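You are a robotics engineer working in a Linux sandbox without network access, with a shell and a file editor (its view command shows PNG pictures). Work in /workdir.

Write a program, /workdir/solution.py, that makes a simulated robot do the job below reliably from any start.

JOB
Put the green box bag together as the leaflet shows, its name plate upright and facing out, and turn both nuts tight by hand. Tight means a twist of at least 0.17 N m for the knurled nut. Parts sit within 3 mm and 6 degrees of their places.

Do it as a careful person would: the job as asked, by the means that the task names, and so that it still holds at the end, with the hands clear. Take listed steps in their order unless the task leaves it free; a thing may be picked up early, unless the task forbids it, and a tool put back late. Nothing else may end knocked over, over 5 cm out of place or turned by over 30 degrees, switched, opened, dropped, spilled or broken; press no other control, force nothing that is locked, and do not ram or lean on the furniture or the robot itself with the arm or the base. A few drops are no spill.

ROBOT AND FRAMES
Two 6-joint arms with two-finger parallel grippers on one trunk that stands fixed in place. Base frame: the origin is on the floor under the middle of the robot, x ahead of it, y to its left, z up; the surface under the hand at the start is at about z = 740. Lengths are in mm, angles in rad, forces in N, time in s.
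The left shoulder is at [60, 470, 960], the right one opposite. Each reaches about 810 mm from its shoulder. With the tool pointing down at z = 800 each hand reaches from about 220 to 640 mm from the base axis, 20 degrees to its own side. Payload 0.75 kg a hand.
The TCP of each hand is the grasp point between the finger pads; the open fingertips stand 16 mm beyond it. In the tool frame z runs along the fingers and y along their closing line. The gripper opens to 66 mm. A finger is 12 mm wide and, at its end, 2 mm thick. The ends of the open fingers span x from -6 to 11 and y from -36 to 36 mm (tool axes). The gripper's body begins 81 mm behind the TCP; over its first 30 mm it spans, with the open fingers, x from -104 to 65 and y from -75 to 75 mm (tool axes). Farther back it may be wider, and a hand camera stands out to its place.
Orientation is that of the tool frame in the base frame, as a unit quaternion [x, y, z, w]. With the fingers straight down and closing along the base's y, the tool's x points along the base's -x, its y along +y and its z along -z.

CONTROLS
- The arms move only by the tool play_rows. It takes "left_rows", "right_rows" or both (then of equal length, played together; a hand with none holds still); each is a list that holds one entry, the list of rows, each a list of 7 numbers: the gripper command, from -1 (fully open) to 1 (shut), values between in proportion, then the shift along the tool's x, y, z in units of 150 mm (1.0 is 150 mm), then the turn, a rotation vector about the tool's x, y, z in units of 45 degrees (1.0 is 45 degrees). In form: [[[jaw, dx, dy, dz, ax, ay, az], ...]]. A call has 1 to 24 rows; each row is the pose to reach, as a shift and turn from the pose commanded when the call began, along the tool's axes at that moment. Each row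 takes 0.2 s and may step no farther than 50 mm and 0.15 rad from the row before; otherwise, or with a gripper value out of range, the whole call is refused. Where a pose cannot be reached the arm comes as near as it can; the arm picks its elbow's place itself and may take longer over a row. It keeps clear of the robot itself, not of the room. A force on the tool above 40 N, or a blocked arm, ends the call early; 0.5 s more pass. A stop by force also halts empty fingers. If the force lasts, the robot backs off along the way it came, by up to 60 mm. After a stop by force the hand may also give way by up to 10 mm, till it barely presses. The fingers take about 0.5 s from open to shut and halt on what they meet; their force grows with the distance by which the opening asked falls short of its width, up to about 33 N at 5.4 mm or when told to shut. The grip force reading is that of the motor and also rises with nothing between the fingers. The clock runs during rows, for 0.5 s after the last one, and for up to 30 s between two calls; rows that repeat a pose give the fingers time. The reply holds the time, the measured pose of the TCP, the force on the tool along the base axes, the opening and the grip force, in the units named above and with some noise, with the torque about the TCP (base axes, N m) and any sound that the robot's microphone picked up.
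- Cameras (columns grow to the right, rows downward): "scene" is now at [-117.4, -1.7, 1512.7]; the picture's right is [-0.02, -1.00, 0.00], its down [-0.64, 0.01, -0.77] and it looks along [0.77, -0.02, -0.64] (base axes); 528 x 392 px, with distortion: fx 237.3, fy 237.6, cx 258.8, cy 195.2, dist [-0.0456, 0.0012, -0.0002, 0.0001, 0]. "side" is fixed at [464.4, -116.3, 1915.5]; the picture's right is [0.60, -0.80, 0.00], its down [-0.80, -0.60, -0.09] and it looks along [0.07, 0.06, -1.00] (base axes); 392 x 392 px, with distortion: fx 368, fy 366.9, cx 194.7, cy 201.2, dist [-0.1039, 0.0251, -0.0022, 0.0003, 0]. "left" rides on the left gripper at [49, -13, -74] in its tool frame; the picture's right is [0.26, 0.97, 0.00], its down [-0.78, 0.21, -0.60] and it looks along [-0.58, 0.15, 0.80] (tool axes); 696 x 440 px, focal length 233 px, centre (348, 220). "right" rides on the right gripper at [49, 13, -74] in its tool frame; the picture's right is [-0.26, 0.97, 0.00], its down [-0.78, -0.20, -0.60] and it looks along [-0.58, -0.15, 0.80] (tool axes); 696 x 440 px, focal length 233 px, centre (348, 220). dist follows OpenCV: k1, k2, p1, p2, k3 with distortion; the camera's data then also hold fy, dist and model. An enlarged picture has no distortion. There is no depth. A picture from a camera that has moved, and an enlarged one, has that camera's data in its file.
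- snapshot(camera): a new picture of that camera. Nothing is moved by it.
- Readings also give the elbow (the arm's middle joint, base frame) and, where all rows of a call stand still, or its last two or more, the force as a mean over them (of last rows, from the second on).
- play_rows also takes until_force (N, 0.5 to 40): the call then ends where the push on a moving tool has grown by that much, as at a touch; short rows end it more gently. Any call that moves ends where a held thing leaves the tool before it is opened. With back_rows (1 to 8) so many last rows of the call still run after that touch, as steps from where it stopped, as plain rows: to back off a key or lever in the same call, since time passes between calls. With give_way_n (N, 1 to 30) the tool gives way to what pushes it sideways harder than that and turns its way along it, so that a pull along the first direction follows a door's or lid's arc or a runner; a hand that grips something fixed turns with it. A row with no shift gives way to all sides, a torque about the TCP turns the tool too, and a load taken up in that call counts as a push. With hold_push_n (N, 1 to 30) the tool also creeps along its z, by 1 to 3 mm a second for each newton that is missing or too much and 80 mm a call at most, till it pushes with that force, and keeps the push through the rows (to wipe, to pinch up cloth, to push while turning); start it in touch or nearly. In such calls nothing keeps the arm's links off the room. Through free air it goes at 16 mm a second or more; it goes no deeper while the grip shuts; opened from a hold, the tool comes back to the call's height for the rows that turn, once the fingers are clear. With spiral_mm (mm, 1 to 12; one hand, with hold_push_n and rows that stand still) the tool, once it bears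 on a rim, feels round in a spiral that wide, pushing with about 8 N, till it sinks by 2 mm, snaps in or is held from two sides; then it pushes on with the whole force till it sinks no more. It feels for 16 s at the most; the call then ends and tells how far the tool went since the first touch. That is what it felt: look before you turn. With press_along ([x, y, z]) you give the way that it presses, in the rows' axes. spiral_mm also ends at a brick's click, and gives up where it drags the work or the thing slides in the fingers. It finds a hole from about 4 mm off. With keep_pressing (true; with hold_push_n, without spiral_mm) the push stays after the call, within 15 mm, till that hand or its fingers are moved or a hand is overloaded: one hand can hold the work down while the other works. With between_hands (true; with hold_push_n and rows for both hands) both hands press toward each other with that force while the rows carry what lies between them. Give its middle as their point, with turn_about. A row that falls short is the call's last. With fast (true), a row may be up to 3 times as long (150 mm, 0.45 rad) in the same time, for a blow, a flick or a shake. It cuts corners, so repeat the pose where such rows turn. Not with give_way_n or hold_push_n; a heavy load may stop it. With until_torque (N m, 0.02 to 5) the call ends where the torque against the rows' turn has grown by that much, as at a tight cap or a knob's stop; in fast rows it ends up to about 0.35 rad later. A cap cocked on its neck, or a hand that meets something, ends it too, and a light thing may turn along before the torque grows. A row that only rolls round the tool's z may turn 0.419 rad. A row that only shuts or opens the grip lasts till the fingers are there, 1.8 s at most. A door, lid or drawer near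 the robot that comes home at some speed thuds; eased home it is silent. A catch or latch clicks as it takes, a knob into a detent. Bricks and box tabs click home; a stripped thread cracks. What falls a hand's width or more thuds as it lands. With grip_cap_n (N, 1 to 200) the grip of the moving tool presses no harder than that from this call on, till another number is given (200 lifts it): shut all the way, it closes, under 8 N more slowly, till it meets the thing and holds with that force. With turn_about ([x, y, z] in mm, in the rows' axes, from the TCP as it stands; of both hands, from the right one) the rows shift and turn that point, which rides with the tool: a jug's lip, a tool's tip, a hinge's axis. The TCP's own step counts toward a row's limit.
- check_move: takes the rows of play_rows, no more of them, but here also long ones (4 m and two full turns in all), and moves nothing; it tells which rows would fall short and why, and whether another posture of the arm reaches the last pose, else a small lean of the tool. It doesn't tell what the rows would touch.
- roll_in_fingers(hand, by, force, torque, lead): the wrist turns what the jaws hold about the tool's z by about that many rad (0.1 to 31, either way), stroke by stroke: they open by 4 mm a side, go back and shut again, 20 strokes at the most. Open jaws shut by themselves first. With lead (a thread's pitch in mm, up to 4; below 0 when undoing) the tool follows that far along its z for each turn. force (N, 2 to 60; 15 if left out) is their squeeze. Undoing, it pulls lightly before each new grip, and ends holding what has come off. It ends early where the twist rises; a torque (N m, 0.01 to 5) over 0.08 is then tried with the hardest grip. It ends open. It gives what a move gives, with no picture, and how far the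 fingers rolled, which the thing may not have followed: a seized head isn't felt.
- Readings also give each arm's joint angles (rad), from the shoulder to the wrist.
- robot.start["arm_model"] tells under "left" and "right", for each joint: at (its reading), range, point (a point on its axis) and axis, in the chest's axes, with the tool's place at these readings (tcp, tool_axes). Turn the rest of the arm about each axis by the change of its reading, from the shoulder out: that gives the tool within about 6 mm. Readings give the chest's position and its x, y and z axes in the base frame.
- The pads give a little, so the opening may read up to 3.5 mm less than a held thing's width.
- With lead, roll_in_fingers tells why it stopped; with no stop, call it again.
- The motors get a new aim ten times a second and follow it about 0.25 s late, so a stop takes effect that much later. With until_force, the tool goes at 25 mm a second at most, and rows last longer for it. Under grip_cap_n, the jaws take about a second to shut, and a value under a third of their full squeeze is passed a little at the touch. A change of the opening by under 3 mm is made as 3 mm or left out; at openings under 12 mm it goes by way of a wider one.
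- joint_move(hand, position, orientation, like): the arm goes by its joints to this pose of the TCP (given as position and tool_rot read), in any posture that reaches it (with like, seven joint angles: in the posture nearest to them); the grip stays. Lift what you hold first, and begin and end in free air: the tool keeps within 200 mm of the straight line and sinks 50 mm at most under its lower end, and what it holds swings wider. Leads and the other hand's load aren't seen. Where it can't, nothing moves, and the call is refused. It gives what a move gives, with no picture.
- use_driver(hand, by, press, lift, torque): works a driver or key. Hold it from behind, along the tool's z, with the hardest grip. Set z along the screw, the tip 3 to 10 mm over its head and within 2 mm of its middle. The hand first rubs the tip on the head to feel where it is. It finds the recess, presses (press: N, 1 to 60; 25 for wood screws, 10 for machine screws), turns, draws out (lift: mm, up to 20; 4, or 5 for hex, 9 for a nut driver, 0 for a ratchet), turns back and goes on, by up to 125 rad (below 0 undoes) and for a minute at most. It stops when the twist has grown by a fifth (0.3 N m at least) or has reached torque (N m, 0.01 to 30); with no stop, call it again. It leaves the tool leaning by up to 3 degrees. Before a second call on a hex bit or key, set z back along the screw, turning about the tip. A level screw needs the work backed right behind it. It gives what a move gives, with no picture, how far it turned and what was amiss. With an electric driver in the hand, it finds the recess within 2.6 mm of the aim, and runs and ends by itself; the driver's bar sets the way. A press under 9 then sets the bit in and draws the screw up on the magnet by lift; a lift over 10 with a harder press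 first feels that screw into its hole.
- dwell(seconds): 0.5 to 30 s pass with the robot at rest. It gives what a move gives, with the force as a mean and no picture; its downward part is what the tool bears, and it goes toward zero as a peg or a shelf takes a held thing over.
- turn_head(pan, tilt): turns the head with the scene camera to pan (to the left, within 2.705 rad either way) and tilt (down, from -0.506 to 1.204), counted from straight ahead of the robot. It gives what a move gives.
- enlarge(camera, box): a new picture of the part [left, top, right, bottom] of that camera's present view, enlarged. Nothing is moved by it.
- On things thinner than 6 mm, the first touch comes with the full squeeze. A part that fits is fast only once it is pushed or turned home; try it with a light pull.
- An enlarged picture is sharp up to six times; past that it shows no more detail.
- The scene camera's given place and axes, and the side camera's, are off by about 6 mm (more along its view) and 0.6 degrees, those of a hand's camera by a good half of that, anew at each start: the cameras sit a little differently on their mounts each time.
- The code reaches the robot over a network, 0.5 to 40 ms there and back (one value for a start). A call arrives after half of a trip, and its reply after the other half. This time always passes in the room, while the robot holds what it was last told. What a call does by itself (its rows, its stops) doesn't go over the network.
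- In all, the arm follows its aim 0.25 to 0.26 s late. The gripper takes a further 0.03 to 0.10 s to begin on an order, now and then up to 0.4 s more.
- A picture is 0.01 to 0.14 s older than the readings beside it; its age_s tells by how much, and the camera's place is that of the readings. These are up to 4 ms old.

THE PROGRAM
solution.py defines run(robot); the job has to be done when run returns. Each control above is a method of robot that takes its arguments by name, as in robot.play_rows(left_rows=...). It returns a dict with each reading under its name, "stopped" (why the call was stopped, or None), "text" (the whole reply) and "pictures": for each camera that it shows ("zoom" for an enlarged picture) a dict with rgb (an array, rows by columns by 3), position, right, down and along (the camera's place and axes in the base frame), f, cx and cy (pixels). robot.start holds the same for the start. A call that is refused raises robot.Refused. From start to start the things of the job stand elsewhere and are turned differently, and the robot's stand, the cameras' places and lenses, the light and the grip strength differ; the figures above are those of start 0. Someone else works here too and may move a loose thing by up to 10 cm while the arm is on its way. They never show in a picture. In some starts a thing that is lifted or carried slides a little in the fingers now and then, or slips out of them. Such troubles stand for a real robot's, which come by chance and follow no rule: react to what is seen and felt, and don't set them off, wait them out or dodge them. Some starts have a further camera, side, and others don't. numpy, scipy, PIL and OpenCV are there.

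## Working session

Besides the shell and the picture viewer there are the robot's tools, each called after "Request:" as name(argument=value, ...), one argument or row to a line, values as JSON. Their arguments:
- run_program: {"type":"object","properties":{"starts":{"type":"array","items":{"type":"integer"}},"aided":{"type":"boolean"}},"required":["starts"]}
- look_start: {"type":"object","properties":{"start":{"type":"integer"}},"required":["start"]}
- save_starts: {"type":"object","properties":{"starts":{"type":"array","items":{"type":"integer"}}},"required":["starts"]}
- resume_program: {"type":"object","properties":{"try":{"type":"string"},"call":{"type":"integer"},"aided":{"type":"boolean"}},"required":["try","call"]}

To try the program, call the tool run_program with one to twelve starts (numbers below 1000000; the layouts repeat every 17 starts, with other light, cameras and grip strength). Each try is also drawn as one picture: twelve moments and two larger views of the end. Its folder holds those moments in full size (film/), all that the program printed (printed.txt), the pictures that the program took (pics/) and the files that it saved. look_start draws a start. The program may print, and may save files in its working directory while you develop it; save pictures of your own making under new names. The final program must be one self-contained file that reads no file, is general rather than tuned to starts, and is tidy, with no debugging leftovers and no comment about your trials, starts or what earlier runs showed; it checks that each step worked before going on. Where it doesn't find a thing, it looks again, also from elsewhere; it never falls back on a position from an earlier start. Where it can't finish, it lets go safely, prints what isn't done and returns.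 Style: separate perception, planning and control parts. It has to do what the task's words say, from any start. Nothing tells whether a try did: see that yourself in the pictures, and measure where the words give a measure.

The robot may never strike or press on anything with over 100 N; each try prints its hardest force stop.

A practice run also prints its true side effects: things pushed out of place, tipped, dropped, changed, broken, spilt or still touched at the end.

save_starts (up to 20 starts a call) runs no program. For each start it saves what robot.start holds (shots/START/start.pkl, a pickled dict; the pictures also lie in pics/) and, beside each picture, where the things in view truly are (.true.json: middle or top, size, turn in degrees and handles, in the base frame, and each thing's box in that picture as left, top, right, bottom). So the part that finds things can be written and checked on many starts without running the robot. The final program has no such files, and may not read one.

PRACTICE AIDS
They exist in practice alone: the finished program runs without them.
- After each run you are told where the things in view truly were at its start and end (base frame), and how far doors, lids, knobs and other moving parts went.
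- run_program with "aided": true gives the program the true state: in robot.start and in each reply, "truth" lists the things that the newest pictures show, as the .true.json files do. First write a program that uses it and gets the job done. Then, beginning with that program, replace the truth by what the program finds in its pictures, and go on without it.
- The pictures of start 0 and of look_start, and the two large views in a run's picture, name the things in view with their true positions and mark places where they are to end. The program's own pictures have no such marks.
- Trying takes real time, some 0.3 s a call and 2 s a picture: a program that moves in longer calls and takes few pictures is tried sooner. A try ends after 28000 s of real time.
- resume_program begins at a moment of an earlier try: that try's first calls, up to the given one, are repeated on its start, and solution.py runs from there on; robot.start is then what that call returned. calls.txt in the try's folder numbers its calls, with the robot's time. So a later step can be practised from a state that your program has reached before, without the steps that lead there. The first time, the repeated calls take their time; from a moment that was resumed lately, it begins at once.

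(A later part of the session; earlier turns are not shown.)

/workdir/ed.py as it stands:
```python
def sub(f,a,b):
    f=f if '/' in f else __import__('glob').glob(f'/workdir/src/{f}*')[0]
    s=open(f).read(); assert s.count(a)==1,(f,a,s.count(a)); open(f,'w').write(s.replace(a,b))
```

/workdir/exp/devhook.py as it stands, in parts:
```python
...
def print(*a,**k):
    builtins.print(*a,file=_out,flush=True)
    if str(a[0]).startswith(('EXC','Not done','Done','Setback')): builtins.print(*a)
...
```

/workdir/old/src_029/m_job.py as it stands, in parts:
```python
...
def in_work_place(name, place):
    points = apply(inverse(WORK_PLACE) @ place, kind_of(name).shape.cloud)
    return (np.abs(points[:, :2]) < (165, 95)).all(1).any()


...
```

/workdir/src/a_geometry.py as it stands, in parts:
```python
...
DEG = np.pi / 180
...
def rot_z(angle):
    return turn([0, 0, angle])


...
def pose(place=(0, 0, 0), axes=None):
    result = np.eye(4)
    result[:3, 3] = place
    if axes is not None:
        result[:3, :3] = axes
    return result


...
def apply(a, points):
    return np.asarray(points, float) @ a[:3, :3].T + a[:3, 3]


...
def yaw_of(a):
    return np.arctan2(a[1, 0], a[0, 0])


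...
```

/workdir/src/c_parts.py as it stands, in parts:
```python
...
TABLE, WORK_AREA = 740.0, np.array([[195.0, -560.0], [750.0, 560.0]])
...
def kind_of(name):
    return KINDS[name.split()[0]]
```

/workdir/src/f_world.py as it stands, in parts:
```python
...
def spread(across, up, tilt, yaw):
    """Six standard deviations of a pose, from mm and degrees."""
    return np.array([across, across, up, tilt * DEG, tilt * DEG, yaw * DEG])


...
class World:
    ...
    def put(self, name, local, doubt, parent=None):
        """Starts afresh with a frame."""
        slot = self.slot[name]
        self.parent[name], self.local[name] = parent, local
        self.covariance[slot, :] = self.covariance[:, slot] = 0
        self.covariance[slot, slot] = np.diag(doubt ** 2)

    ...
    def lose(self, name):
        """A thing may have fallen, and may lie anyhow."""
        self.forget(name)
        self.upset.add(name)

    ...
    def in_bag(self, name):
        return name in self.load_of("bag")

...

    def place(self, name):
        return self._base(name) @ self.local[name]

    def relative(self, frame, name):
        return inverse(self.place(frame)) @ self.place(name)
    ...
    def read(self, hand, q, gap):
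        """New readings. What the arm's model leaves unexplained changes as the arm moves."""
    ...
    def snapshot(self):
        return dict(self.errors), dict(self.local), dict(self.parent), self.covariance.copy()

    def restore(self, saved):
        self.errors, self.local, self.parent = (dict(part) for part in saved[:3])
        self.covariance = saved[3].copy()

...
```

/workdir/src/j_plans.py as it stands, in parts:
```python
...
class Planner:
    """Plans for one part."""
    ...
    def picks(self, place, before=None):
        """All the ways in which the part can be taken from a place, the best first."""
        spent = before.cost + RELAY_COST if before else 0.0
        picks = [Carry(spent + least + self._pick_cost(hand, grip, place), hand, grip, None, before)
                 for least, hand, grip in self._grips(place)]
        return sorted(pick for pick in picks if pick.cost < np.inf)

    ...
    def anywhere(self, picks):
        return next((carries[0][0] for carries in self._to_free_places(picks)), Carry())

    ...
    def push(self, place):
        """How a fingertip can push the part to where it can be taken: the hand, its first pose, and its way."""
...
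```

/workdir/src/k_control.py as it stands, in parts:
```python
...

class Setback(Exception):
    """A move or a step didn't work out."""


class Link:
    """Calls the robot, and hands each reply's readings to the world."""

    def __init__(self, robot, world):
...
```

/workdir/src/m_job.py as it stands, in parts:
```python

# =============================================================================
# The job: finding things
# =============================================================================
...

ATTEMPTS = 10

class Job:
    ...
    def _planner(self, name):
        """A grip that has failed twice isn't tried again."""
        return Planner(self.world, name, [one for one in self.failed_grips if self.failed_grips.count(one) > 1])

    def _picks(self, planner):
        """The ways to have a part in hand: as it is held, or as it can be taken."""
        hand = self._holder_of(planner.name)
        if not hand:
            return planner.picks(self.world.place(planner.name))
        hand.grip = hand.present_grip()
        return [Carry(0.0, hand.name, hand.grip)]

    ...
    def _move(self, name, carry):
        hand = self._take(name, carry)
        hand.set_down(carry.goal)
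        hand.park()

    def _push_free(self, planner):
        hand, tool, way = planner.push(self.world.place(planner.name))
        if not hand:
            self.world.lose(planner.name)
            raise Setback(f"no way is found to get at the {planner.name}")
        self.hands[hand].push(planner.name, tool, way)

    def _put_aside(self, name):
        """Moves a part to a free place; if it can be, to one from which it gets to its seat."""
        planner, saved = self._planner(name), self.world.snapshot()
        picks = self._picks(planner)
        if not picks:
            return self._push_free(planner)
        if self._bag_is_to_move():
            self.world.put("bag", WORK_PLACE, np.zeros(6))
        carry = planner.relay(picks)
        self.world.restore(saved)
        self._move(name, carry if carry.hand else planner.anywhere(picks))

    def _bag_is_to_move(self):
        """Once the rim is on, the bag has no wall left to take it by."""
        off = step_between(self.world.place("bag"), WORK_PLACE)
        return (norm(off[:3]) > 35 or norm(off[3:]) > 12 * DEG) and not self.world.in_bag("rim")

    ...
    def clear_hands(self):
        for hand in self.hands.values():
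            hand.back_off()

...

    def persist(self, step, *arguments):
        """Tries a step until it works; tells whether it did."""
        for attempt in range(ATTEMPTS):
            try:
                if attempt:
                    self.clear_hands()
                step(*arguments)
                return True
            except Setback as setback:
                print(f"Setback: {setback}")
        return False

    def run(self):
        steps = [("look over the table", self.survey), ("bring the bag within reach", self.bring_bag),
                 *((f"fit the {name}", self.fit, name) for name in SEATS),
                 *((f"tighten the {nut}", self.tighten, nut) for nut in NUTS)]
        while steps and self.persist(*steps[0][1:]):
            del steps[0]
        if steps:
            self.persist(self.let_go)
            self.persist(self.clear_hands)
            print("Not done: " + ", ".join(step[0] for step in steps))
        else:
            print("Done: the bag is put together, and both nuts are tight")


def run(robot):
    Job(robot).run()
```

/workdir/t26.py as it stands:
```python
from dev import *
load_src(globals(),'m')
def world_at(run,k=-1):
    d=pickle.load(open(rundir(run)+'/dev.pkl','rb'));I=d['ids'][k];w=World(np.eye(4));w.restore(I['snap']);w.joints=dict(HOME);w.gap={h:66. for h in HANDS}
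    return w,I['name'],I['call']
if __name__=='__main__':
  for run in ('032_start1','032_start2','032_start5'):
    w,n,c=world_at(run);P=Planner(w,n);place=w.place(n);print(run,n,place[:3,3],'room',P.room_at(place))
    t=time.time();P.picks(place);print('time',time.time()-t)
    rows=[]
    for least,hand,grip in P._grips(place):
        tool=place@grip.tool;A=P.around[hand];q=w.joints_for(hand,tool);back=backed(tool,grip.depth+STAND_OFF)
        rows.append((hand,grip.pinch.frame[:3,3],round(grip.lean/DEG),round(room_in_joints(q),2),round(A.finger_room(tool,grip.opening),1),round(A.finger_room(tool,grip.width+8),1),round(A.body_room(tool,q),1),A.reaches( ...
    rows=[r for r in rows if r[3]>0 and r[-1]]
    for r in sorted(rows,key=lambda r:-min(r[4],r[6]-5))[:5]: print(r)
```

View /workdir/runs/036_start13/film.png

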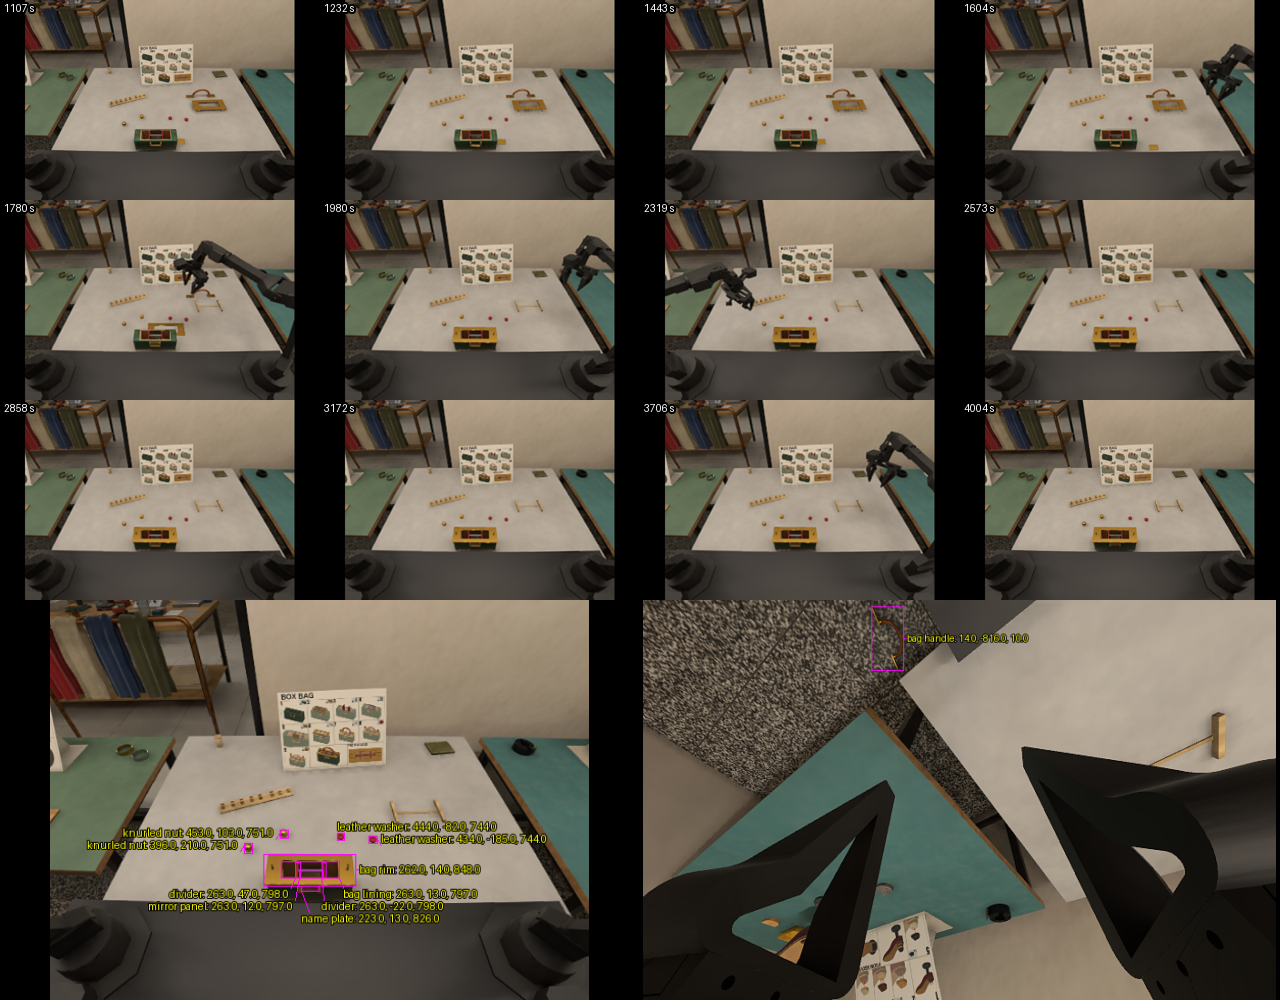

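```bash
cd /workdir && PYTHONPATH=. python3 - <<'E'
from ed import sub
def cut(f,a,b,new):
    s=open(f).read();i=s.index(a);j=s.index(b,i);open(f,'w').write(s[:i]+new+s[j:])
sub('k','''class Setback(Exception):
    """A move or a step didn't work out."""


''','')
sub('a','''# =============================================================================
# Geometry''','''
class Setback(Exception):
    """A look, a plan or a move didn't work out."""


# =============================================================================
# Geometry''')
sub('f','''    def place(self, name):
        return''','''    def place(self, name):
        if name not in self.local:
            raise Setback(f"the place of the {name} isn't known")
        return''')
cut('src/m_job.py','    def _push_free','    def _put_aside','''    def _work_free(self, planner):
        """For a part that no hand can take where it lies: pushes it out of its corner, or else takes the bag away."""
        world, name = self.world, planner.name
        hand, tool, way = planner.push(world.place(name))
        if hand:
            return self.hands[hand].push(name, tool, way)
        hemmed_in = in_work_place(name, world.place(name)) and not self._bag_is_to_move()
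        if hemmed_in and world.place(name)[2, 3] < TABLE + 40 and not world.in_bag("rim"):
            mover = self._planner("bag")
            self._move("bag", mover.anywhere(self._picks(mover)))
        world.lose(name)
        raise Setback(f"no hand gets at the {name}")

''')
sub('m','return self._push_free(planner)','return self._work_free(planner)')
cut('src/m_job.py','    def persist','    def run(self)','''    def persist(self, step, *arguments):
        """Tries a step until it works, unless it keeps failing in the same way; tells whether it worked."""
        setbacks = []
        while len(setbacks) < ATTEMPTS and not any(setbacks.count(one) == SAME_SETBACKS for one in setbacks):
            try:
                if setbacks:
                    self.clear_hands()
                step(*arguments)
                return True
            except Setback as setback:
                print(f"Setback: {setback}")
                setbacks.append(str(setback))
        return False

''')
sub('m','ATTEMPTS = 10','ATTEMPTS, SAME_SETBACKS = 12, 4')
E
cat > t31.py <<'E'
from t26 import *
w,n,c=world_at('032_start5',-1)
for at,yaw in (((205,20),0),((203,-30),90),((205,90),40)):
    kind=kind_of(n);r=kind.rests[1];w.put(n,pose((*at,TABLE),rot_z(yaw*DEG))@pose(-apply(r,kind.shape.middle)*[1,1,0])@r,spread(1,1,1,1));s=w.snapshot()
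    t=time.time();P=Planner(w,n);print(at,len(P.picks(w.place(n))),P.push(w.place(n))[::2],end=' ')
    B=Planner(w,'bag');c=B.anywhere(B.picks(w.place('bag')));print(c.hand,c.goal[:3,3],yaw_of(c.goal)/DEG,end=' ')
    w.local['bag']=c.goal;P=Planner(w,n);print(len(P.picks(w.place(n))),P.push(w.place(n))[::2],time.time()-t);w.restore(s)
E
python3 t31.py
```

```text
(205, 20) 0 (None, None) left [470. 109. 740.] 0.0 0 ('left', array([-0., 85., -0.])) 4.547260522842407
(203, -30) 0 (None, None) left [470. 109. 740.] 0.0 49 ('right', array([ 0., 50., -0.])) 3.5947792530059814
(205, 90) 0 (None, None) left [470. 109. 740.] 0.0 0 (None, None) 4.869507312774658
```

```bash
cd /workdir && cat mk.sh && wc -l src/* && cat exp/devhook.py && cat log.sh && ls runs | tail -20
```

```text
#!/bin/bash
# mk.sh LASTLETTER extra files...
u=$1; shift
fs=$(for f in src/*.py; do b=$(basename $f); [[ "${b:0:1}" < "$u" || "${b:0:1}" == "$u" ]] && echo $f; done)
cat $fs "$@" > solution.py; python3 -m py_compile solution.py
   107 src/a_geometry.py
   178 src/b_shapes.py
   240 src/c_parts.py
   105 src/d_robot.py
   150 src/e_edges.py
   266 src/f_world.py
   353 src/g_search.py
   219 src/h_eyes.py
   141 src/i_planning.py
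   354 src/j_plans.py
   216 src/k_control.py
   427 src/l_hands.py
   329 src/m_job.py
  3085 total


import pickle,time,sys,os,traceback
np.set_printoptions(precision=2,suppress=True,linewidth=160)
import builtins
_out=open('log.txt','w')
def print(*a,**k):
    builtins.print(*a,file=_out,flush=True)
    if str(a[0]).startswith(('EXC','Not done','Done','Setback')): builtins.print(*a)
LOG=[];MEAS=[];T0=time.time()
class Tap:
    def __init__(s,r): s._r=r;s.start=r.start;s.Refused=r.Refused;LOG.append(('start',{},r.start))
    def __getattr__(s,name):
        def f(**k):
            r=getattr(s._r,name)(**k);Tap.N+=1;LOG.append((name,k,r))
            if r.get('stopped'): print('  STOP',Tap.N,name,r['stopped'])
            t=r.get('text','')
            for l in t.split('\n'):
                if 'sound' in l.lower() or 'hear' in l.lower() or 'thud' in l or 'click' in l: print('  SOUND',Tap.N,l[:200])
            return r
        return f
Tap.N=0
_measure=World.measure
def measure_(self,picture,name):
    before=self.snapshot();j=dict(self.joints);g=dict(self.gap);a=self.relative(picture.camera,name)
    share=_measure(self,picture,name);b=self.relative(picture.camera,name)
    d=step_between(np.eye(4),inverse(a)@b)*[1,1,1,57.3,57.3,57.3]
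    if share is not None:
        MEAS.append(dict(call=Tap.N,name=name,share=share,before=before[:3]+(np.diag(before[3]).astype(np.float32),),after=self.snapshot()[:3],joints=j,gap=g,lw=float(self.shapes['lining'].high[1]*2)))
        print(f'   m{len(MEAS)-1} c{Tap.N} {picture.camera[:-7]} f{picture.f:.0f} {name} {share:.2f}',' '.join(f'{x:.1f}' for x in d))
    return share
World.measure=measure_
def _trace(cls,name,show=lambda s,a,r:''):
    fn=getattr(cls,name)
    def w(s,*a,**k):
        n=Tap.N;t=time.process_time()
        r=fn(s,*a,**k);print(f'{" " if cls is not Job else "== "}{name} c{n}-{Tap.N} {time.process_time()-t:.0f}s',show(s,a,r));return r
    setattr(cls,name,w)
_trace(Arm,'settle',lambda s,a,r:f"{r} miss {np.array(s.miss(*a[:3]))} sag {(s.sag*1000).round()}")
_trace(Hand,'take',lambda s,a,r:f"{a[0]} {s.name} lean {a[1].lean/DEG:.0f} gap {s.arm.gap} off {step_between(inverse(a[1].tool),s.world.relative(s.name,a[0]))*[1,1,1,57.3,57.3,57.3]}")
for _n in ('set_down','press_on','steady_bag'): _trace(Hand,_n,lambda s,a,r:f"{s.name} F {s.link.last[s.name+'_ft_force']}")
_trace(Insertion,'_engage',lambda s,a,r:f"{r} height {s.height():.1f}")
_trace(Insertion,'_sinks_to',lambda s,a,r:f"{r} {np.array(s.arm.miss(a[0],s.hand.underside(),-UP))} Fz {s.hand.link.last[s.hand.name+'_ft_force'][2]}")
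_trace(ThreadStart,'_takes',lambda s,a,r:f"{r} height {s.height():.1f}")
_trace(NutTurning,'_take_anew',lambda s,a,r:f"nut {s.world.local[s.nut][2,3]-125:.1f} in hand {s.world.relative(s.hand.name,s.nut)[:3,3]} gap {s.arm.gap} bag {s.world.place('bag')[:2,3]} {yaw_of(s.world.place('bag'))/DEG:.1f}")
_trace(NutTurning,'_turn_firmly',lambda s,a,r:f"in hand {s.world.relative(s.hand.name,s.nut)[:3,3]} gap {s.arm.gap} "+' '.join(f"{x*100:.0f}" for x in r))
_trace(Arm,'press',lambda s,a,r:f"{r} {s.link.last[s.hand+'_ft_force']} q-c {((s.world.joints[s.hand]-s.command)*1000).round()}")
_trace(Finder,'height_in_bag',lambda s,a,r:f"{a[0]} {r if r is None else round(r,1)}")
_score=Overview.score;SC=[]
def score_(s,b): r=_score(s,b);SC.append(r);return r
Overview.score=score_
_gone=Eyes._gone
def gone_(s,p,n):
    r=_gone(s,p,n)
    if SC and not isinstance(SC[-1],str): SC[-1]=f"{n[:2]}{SC[-1]*100:.0f}"
    return r
Eyes._gone=gone_
def _sc(s,a,r):
    t=' '.join(map(str,SC));SC.clear();return t+f" unknown {[n for n in THINGS if not s.world.knows(n)]}"
_trace(Eyes,'review_table',_sc)
for _n in ('survey','bring_bag','fit','tighten'): _trace(Job,_n,lambda s,a,r:f"{a} t={time.time()-T0:.0f} clock {s.link.last.get('clock')} "+(str(step_between(SEATS[a[0]],s.world.relative('bag',a[0]))*[1,1,1,57.3,57.3,57.3]) if a else ''))
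def _pl(T): return f"{T[:3,3].round()} tilt {tilt_of(T)/DEG:.0f} yaw {yaw_of(T)/DEG:.0f}"
def _cy(c): return f"{c.hand} lean {c.grip.lean/DEG:.0f} pinch {c.grip.pinch.frame[:3,3]} w{c.grip.width} cost {c.cost:.1f} goal {_pl(c.goal)}" if c.hand else 'NONE'
_trace(Eyes,'likely_spots',lambda s,a,r:f"{a[0]} near {s.world.last_place[a[0]][:3,3].round()} {r.round().tolist()}")
FG=[];_fg=Eyes._fit_guess
def fg_(s,n,p):
    global print
    pr=print;print=lambda *a,**k:None;k=len(MEAS);r=_fg(s,n,p);print=pr;del MEAS[k:];FG.append((sum(r),r[0],s.world.place(n)));return r
Eyes._fit_guess=fg_
def _id(s,a,r):
    t=' | '.join(f"m{m:.2f} e{e:.2f} t{tilt_of(T)/DEG:.0f}" for m,e,T in sorted(FG,key=lambda o:-o[0])[:3]);FG.clear()
    w=s.world;IDS.append(dict(call=Tap.N,name=a[0],ok=r,snap=w.snapshot(),last=w.last_place[a[0]],pics=[(p.call,p.readings) for p in a[1]]))
    return f"{a[0]} {r} {_pl(w.place(a[0])) if r else ''} unread {s.unread} {t}"
IDS=[];_trace(Eyes,'identify',_id)
_picture=Eyes.picture
def picture_(s,*a,**k): p=_picture(s,*a,**k);p.call=Tap.N;return p
Eyes.picture=picture_
_trace(Planner,'relay',lambda s,a,r:f"{s.name} picks {len(a[0])} {_cy(r)}")
_trace(Planner,'push',lambda s,a,r:f"{s.name} {r[0]} {r[2]} "+(f'slant {slant(r[1])/DEG:.0f} at {r[1][:3,3]}' if r[0] else ''))
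_trace(Arm,'move_by',lambda s,a,r:f"{a[0]} {s.tool[:3,3]} F {s.link.last[s.hand+'_ft_force']}")
_trace(Planner,'anywhere',lambda s,a,r:f"{s.name} {_cy(r)}")
_trace(Job,'_seating',lambda s,a,r:f"{_cy(r)[:60]} slip {a[0].slip()[0]:.1f} {a[0].slip()[1]/DEG:.1f}")
for _n,_f in list(READERS.items()):
    def _w(p,w,n,f=_f):
        r=f(p,w,n)
        if r[0] is not None: print('  READ',n,p.camera,'c',getattr(p,'call',0),[k for k,F in enumerate(kind_of(n).flips) if np.allclose(F,r[0])],r[1])
        return r
    READERS[_n]=_w
PLAY=[];_play=Arm._play
def play_(s,commands,**k):
    q0=s.world.joints[s.hand];c0=s.command
    try: _play(s,commands,**k)
    finally: PLAY.append(dict(call=Tap.N,hand=s.hand,q0=q0,c0=c0,commands=np.array(commands),q=s.world.joints[s.hand],side=s.side.copy(),sag=s.sag.copy(),by=sys._getframe(1).f_code.co_name,load=s.world.riding_on(s.hand)))
Arm._play=play_
STATES=[];RESUME=None
_persist=Job.persist
_locate=Job.locate
def locate_(job,name):
    _locate(job,name)
    if getattr(job,'tag',None): keep(job,job.tag)
Job.locate=locate_
def persist_(job,step,*a):
    job.tag=('' if step==job.fit else 'tighten ')+a[0] if a else None
    if a: keep(job,job.tag)
    return _persist(job,step,*a)
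def keep(job,tag):
    w=job.world
    if not any(x.part for x in job.hands.values()): STATES.append(dict(call=Tap.N,tag=tag,snap=w.snapshot(),joints=dict(w.joints),gap=dict(w.gap),
        sets=(set(w.missed),set(w.upset),set(job.eyes.unread),dict(w.last_place)),arms={h:(x.arm.command,x.arm.opening,x.arm.sag,x.arm.side) for h,x in job.hands.items()},
        whole={c:{k:v for k,v in p.__dict__.items() if k!='smooth'} for c,p in job.eyes.whole.items()}))
Job.persist=persist_
def resumed(robot):
    S=RESUME;Tap.N=S['call'];LOG.extend([('none',{},{})]*S['call'])
    job=Job.__new__(Job);w=job.world=World(np.eye(4));w.restore(S['snap']);w.joints=dict(S['joints']);w.gap=dict(S['gap'])
    job.link=Link(robot,w);e=job.eyes=Eyes.__new__(Eyes);e.link,e.world,e.whole=job.link,w,{}
    for c,d in S['whole'].items(): e.whole[c]=Picture.__new__(Picture);e.whole[c].__dict__.update(d)
    job.hands={h:Hand(job.link,w,e,h) for h in HANDS}
    for h,x in job.hands.items(): x.arm.command,x.arm.opening,x.arm.sag,x.arm.side=S['arms'][h]
    names=list(SEATS);job.failed_grips=[];job.insertions=0;job.finder=Finder(w,e,job.hands)
    w.missed,w.upset,e.unread,w.last_place=S.get('sets',(set(),set(),{'plate'},w.last_place))
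    steps=[(job.fit,n,n) for n in names]+[(job.tighten,n,'tighten '+n) for n in NUTS];tags=[x[2] for x in steps]
    for f,n,_ in steps[tags.index(S['tag']):tags.index(S['until'])+1]:
        if not job.persist(f,n): print('Not done:',n);break
_run=run
def run(robot):
    try: (resumed if RESUME else _run)(Tap(robot))
    except Exception as e: print("EXC",repr(e),[f"{f.name}:{f.lineno}" for f in traceback.extract_tb(e.__traceback__) if f.name!="w"])
    finally:
        for _,_,r in LOG:
            for p in (r.get('pictures') or {}).values(): p.pop('rgb',None)
        pickle.dump(dict(log=LOG,meas=MEAS,play=PLAY,states=STATES,ids=IDS),open('dev.pkl','wb'))
#!/bin/bash
# log.sh RUN [from-pattern] : compact log without measurements
f=$(ls -d runs/$1*|head -1)/log.txt
grep -v "^   m" $f | grep -v "^ *[~^]*$" | cut -c1-${2:-170} | sed -E 's/ +/ /g'
030_start7
030_start8
031_start1
031_start11
031_start14
031_start2
031_start5
031_start9
032_start1
032_start2
032_start5
033_start1
034_start0
034_start10
034_start11
034_start13
034_start14
034_start9
035_start13
036_start13
```

```bash
cd /workdir && cat src/m_job.py
```

```text
# =============================================================================
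# The job: finding things
# =============================================================================

VIEWS = (((300, 230, 1040), -35), ((420, 300, 1020), -85), ((330, 90, 1020), 10))


class Finder:
    """Looks for things with all the cameras."""

    def __init__(self, world, eyes, hands):
        self.world, self.eyes, self.hands = world, eyes, hands

    def look_round(self, wanted=None):
        """Looks at the table from above with each free hand, until a wanted thing is found; returns the pictures."""
        pictures = []
        for hand in (hand for hand in self.hands.values() if not hand.part):
            side = SIDE[hand.name]
            for place, yaw in VIEWS:
                if not (wanted and self.world.knows(wanted)):
                    hand.arm.travel(pose(np.multiply(place, (1, side, 1)), pointing_down(side * yaw * DEG, 10 * DEG)))
                    pictures.append(self.eyes.look_about(hand.name))
            hand.park()
        return pictures

    def _add_view(self, pictures, point, radius, height):
        """Adds a hand camera's picture of what lies round a point, from a side that the pictures don't have yet."""
        sights = []
        for picture in pictures:
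            with self.world.as_in(picture):
                sights.append(unit(self.world.place(picture.camera)[:3, 3] - point))
        hand, tool = viewing_pose(self.world, point, radius, height, sights)
        if hand:
            self.hands[hand].arm.travel(tool)
            pictures.append(self.eyes.picture(hand, np.vstack([circle(*point[:2], z, radius) for z in (TABLE, point[2] + 20)])))
            self.hands[hand].park()

    def _overviews(self, name):
        """Pictures of where a part may have fallen, and then of the whole table."""
        near = np.r_[np.clip(apply(self.world.last_place[name], kind_of(name).shape.middle)[:2], *WORK_AREA), TABLE]
        pictures = [self.eyes.picture("scene", circle(*near, 170), 0)]
        for _ in range(2):
            self._add_view(pictures, near, 140, 210)
        yield pictures
        yield self.eyes.table_pictures() + self.look_round()

    def _search(self, name):
        """Takes close looks at the spots where a part seems to be, until it is made out."""
        shape = kind_of(name).shape
        radius = norm(shape.high - shape.low) / 2
        for overview in self._overviews(name):
            spots = self.eyes.likely_spots(name, overview)
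            close = [[self.eyes.picture("scene", circle(*spot, radius), 15)] for spot in spots]
            for count, least in ((3, 0.78), (4, 0.7)):
                for spot, pictures in zip(spots, close):
                    for _ in range(count - len(pictures)):
                        self._add_view(pictures, spot, radius + 12, 55 + 1.3 * radius)
                    if self.eyes.identify(name, pictures, least):
                        return

    def height_in_bag(self, name):
        """How far above its seat a part is; None if it isn't there. The lining shows well only from close by."""
        seated = apply(self.world.place("bag") @ SEATS[name], kind_of(name).shape.cloud)
        pictures = [self.eyes.picture("scene", np.vstack([self.eyes.outline(["bag"]), seated]), 12)]
        if name == "lining":
            self._add_view(pictures, apply(self.world.place("bag"), BAG_TOP * UP), 100, 110)
        return self.eyes.height_in_bag(name, pictures[-1])

    def _note_if_seated(self, name):
        """A part that is found over its seat may be part of the way in."""
        world = self.world
        offs = [inverse(seat_of(world, name) @ turned) @ world.place(name) for turned in ways_round(name)]
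        off = min(offs, key=lambda one: abs(yaw_of(one)))
        depth = fit_of(name).entry - off[2, 3]
        if norm(off[:2, 3]) < 3 and max(tilt_of(off), abs(yaw_of(off)) / 3) < 6 * DEG and depth > (1 if name in NUTS else 5):
            world.put(name, raised(SEATS[name], max(off[2, 3], 0)), spread(0.7, 1.5, 0.7, 0.5), "bag")

    def find(self, name):
        """Makes sure that a thing's place is known. A part that has fallen may have dropped into its seat."""
        world = self.world
        if world.knows(name):
            return
        has_seat = name in SEATS and all(host == "bag" or world.in_bag(host) for host in fit_of(name).hosts)
        if name not in world.upset:
            self.look_round(name)
        elif has_seat and self.height_in_bag(name) is not None:
            world.upset.remove(name)
        if not world.knows(name):
            self._search(name)
            if not world.knows(name):
                raise Setback(f"the {name} isn't found")
            if has_seat:
                self._note_if_seated(name)


# =============================================================================
# The job: its steps
# =============================================================================

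ATTEMPTS, SAME_SETBACKS = 12, 4


class Job:
    def __init__(self, robot):
        self.world = World(np.eye(4))
        self.link = Link(robot, self.world)
        self.link.call("turn_head", pan=0.0, tilt=0.8)
        scene = self.link.call("snapshot", camera="scene")["pictures"]["scene"]
        self.eyes = Eyes(self.link, self.world, dict(robot.start["pictures"], scene=scene))
        self.world.put("scene camera", self.eyes.whole["scene"].given, spread(6, 6, 0.6, 0.6))
        self.hands = {name: Hand(self.link, self.world, self.eyes, name) for name in HANDS}
        self.finder = Finder(self.world, self.eyes, self.hands)
        self.failed_grips, self.insertions = [], 0

    def survey(self):
        for hand in self.hands.values():
            hand.arm.jump(HOME[hand.name])
        self.eyes.review_table()
        self.finder.look_round()

    def locate(self, name):
        """Brings the table up to date, and makes sure of the bag and of one part. Of two loose twins, the one on the
        left is the first."""
        world, twin = self.world, name.replace("1", "2")
        if not (self._holder_of(name) and world.knows("bag")):
            self.eyes.review_table()
        self.finder.find("bag")
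        self.finder.find(name)
        if name != twin and all(world.knows(one) and world.parent[one] is None for one in (name, twin)):
            if world.place(name)[1, 3] < world.place(twin)[1, 3]:
                world.swap(name, twin)

    # --- moving things --------------------------------------------------------------------------------------

    def _holder_of(self, name):
        return next((hand for hand in self.hands.values() if hand.part == name), None)

    def _planner(self, name):
        """A grip that has failed twice isn't tried again."""
        return Planner(self.world, name, [one for one in self.failed_grips if self.failed_grips.count(one) > 1])

    def _picks(self, planner):
        """The ways to have a part in hand: as it is held, or as it can be taken."""
        hand = self._holder_of(planner.name)
        if not hand:
            return planner.picks(self.world.place(planner.name))
        hand.grip = hand.present_grip()
        return [Carry(0.0, hand.name, hand.grip)]

    def _take(self, name, carry):
        if not carry.hand:
            raise Setback(f"no way is found to move the {name}")
        hand = self.hands[carry.hand]
        if not hand.part:
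            self.failed_grips.append((carry.hand, carry.grip))
            hand.take(name, carry.grip)
            self.failed_grips, self.insertions = [], 0
        return hand

    def _move(self, name, carry):
        hand = self._take(name, carry)
        hand.set_down(carry.goal)
        hand.park()

    def _work_free(self, planner):
        """For a part that no hand can take where it lies: pushes it out of its corner, or else takes the bag away."""
        world, name = self.world, planner.name
        hand, tool, way = planner.push(world.place(name))
        if hand:
            return self.hands[hand].push(name, tool, way)
        hemmed_in = in_work_place(name, world.place(name)) and not self._bag_is_to_move()
        if hemmed_in and world.place(name)[2, 3] < TABLE + 40 and not world.in_bag("rim"):
            mover = self._planner("bag")
            self._move("bag", mover.anywhere(self._picks(mover)))
        world.lose(name)
        raise Setback(f"no hand gets at the {name}")

    def _put_aside(self, name):
        """Moves a part to a free place; if it can be, to one from which it gets to its seat."""
        planner, saved = self._planner(name), self.world.snapshot()
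        picks = self._picks(planner)
        if not picks:
            return self._work_free(planner)
        if self._bag_is_to_move():
            self.world.put("bag", WORK_PLACE, np.zeros(6))
        carry = planner.relay(picks)
        self.world.restore(saved)
        self._move(name, carry if carry.hand else planner.anywhere(picks))

    def _bag_is_to_move(self):
        """Once the rim is on, the bag has no wall left to take it by."""
        off = step_between(self.world.place("bag"), WORK_PLACE)
        return (norm(off[:3]) > 35 or norm(off[3:]) > 12 * DEG) and not self.world.in_bag("rim")

    def bring_bag(self):
        """Clears the work place, and sets the bag there."""
        world = self.world
        for _ in range(len(THINGS)):
            held = next((hand.part for hand in self.hands.values() if hand.part), None)
            for name in {held or "bag", *world.upset}:
                self.locate(name)
            if not held and not self._bag_is_to_move():
                return
            in_the_way = [name for name in world.things()
                          if name in SEATS and not world.in_bag(name) and in_work_place(name, world.place(name))]
            name = held or (*in_the_way, "bag")[0]
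            if name == "bag":
                planner = self._planner(name)
                self._move(name, planner.to_place(self._picks(planner), WORK_PLACE))
            else:
                self._put_aside(name)
        raise Setback("the bag doesn't get to the work place")

    def _seating(self, hand):
        """How the part that a hand holds can go to its seat, as it lies in the fingers now."""
        planner, (slid, swung), planned = self._planner(hand.part), hand.slip(), hand.grip
        carry = planner.seating(hand.name, hand.present_grip())
        if not carry.hand and slid < 6 and swung < 4 * DEG:
            carry = planner.seating(hand.name, planned)
        return carry if hand.holds(planned) and self.insertions < 3 else Carry()

    def bring_in(self, name):
        """Takes a part and puts it in, if need be by way of other places on the table."""
        for _ in range(6):
            hand = self._holder_of(name)
            if not hand:
                carry = self._planner(name).to_seat(self.world.place(name))
                hand = self._take(name, carry) if carry.hand else None
            carry = self._seating(hand) if hand else Carry()
            if carry.hand:
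                hand.grip, self.insertions = carry.grip, self.insertions + 1
                (ThreadStart if name in NUTS else Insertion)(hand, carry.goal).run()
                return hand
            self._put_aside(name)
            self.locate(name)
        raise Setback(f"the {name} can't be taken in a way that gets it to its place")

    def clear_hands(self):
        for hand in self.hands.values():
            hand.back_off()

    # --- the steps ------------------------------------------------------------------------------------------

    def check_seated(self, name, hand):
        """Makes sure that a part is down in its seat, and presses it there if it sticks."""
        world = self.world
        for presses in range(3):
            if presses:
                hand.press_on(name, 12.0)
                hand.withdraw(name)
            hand.park()
            height = self.finder.height_in_bag(name)
            if height is None:
                world.lose(name)
                raise Setback(f"the {name} isn't seen in its place")
            if min(norm(step_between(SEATS[name] @ way, world.local[name])[3:]) for way in ways_round(name)) > 45 * DEG:
                break
            if height < 2.8:
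                return
        world.attach(name, None)
        raise Setback(f"the {name} doesn't sit as it should")

    def _nearer_hand(self, name):
        return self.hands["left" if seat_of(self.world, name)[1, 3] > 0 else "right"]

    def fit(self, name):
        self.locate(name)
        if self._bag_is_to_move():
            self.bring_bag()
        hand = self._nearer_hand(name) if self.world.in_bag(name) else self.bring_in(name)
        if name in NUTS:
            NutTurning(hand, name).run_down()
            hand.park()
        else:
            self.check_seated(name, hand)

    def tighten(self, nut):
        """One hand turns the nut, while the other keeps the bag from turning along."""
        self.locate(nut)
        if not self.world.in_bag(nut):
            self.fit(nut)
        hand = self._nearer_hand(nut)
        helper, turning = self.hands[other(hand.name)], NutTurning(hand, nut)
        turning.come()
        helper.steady_bag(nut)
        turning.tighten()
        helper.arm.open_to(WIDEST)
        helper.withdraw("handle")
        self.clear_hands()

    def let_go(self):
        """Leaves nothing in the hands."""
        for hand in self.hands.values():
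            if hand.part:
                planner = self._planner(hand.part)
                self._move(hand.part, planner.anywhere(self._picks(planner)))

    def persist(self, step, *arguments):
        """Tries a step until it works, unless it keeps failing in the same way; tells whether it worked."""
        setbacks = []
        while len(setbacks) < ATTEMPTS and not any(setbacks.count(one) == SAME_SETBACKS for one in setbacks):
            try:
                if setbacks:
                    self.clear_hands()
                step(*arguments)
                return True
            except Setback as setback:
                print(f"Setback: {setback}")
                setbacks.append(str(setback))
        return False

    def run(self):
        steps = [("look over the table", self.survey), ("bring the bag within reach", self.bring_bag),
                 *((f"fit the {name}", self.fit, name) for name in SEATS),
                 *((f"tighten the {nut}", self.tighten, nut) for nut in NUTS)]
        while steps and self.persist(*steps[0][1:]):
            del steps[0]
        if steps:
            self.persist(self.let_go)
            self.persist(self.clear_hands)
            print("Not done: " + ", ".join(step[0] for step in steps))
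        else:
            print("Done: the bag is put together, and both nuts are tight")


def run(robot):
    Job(robot).run()
```

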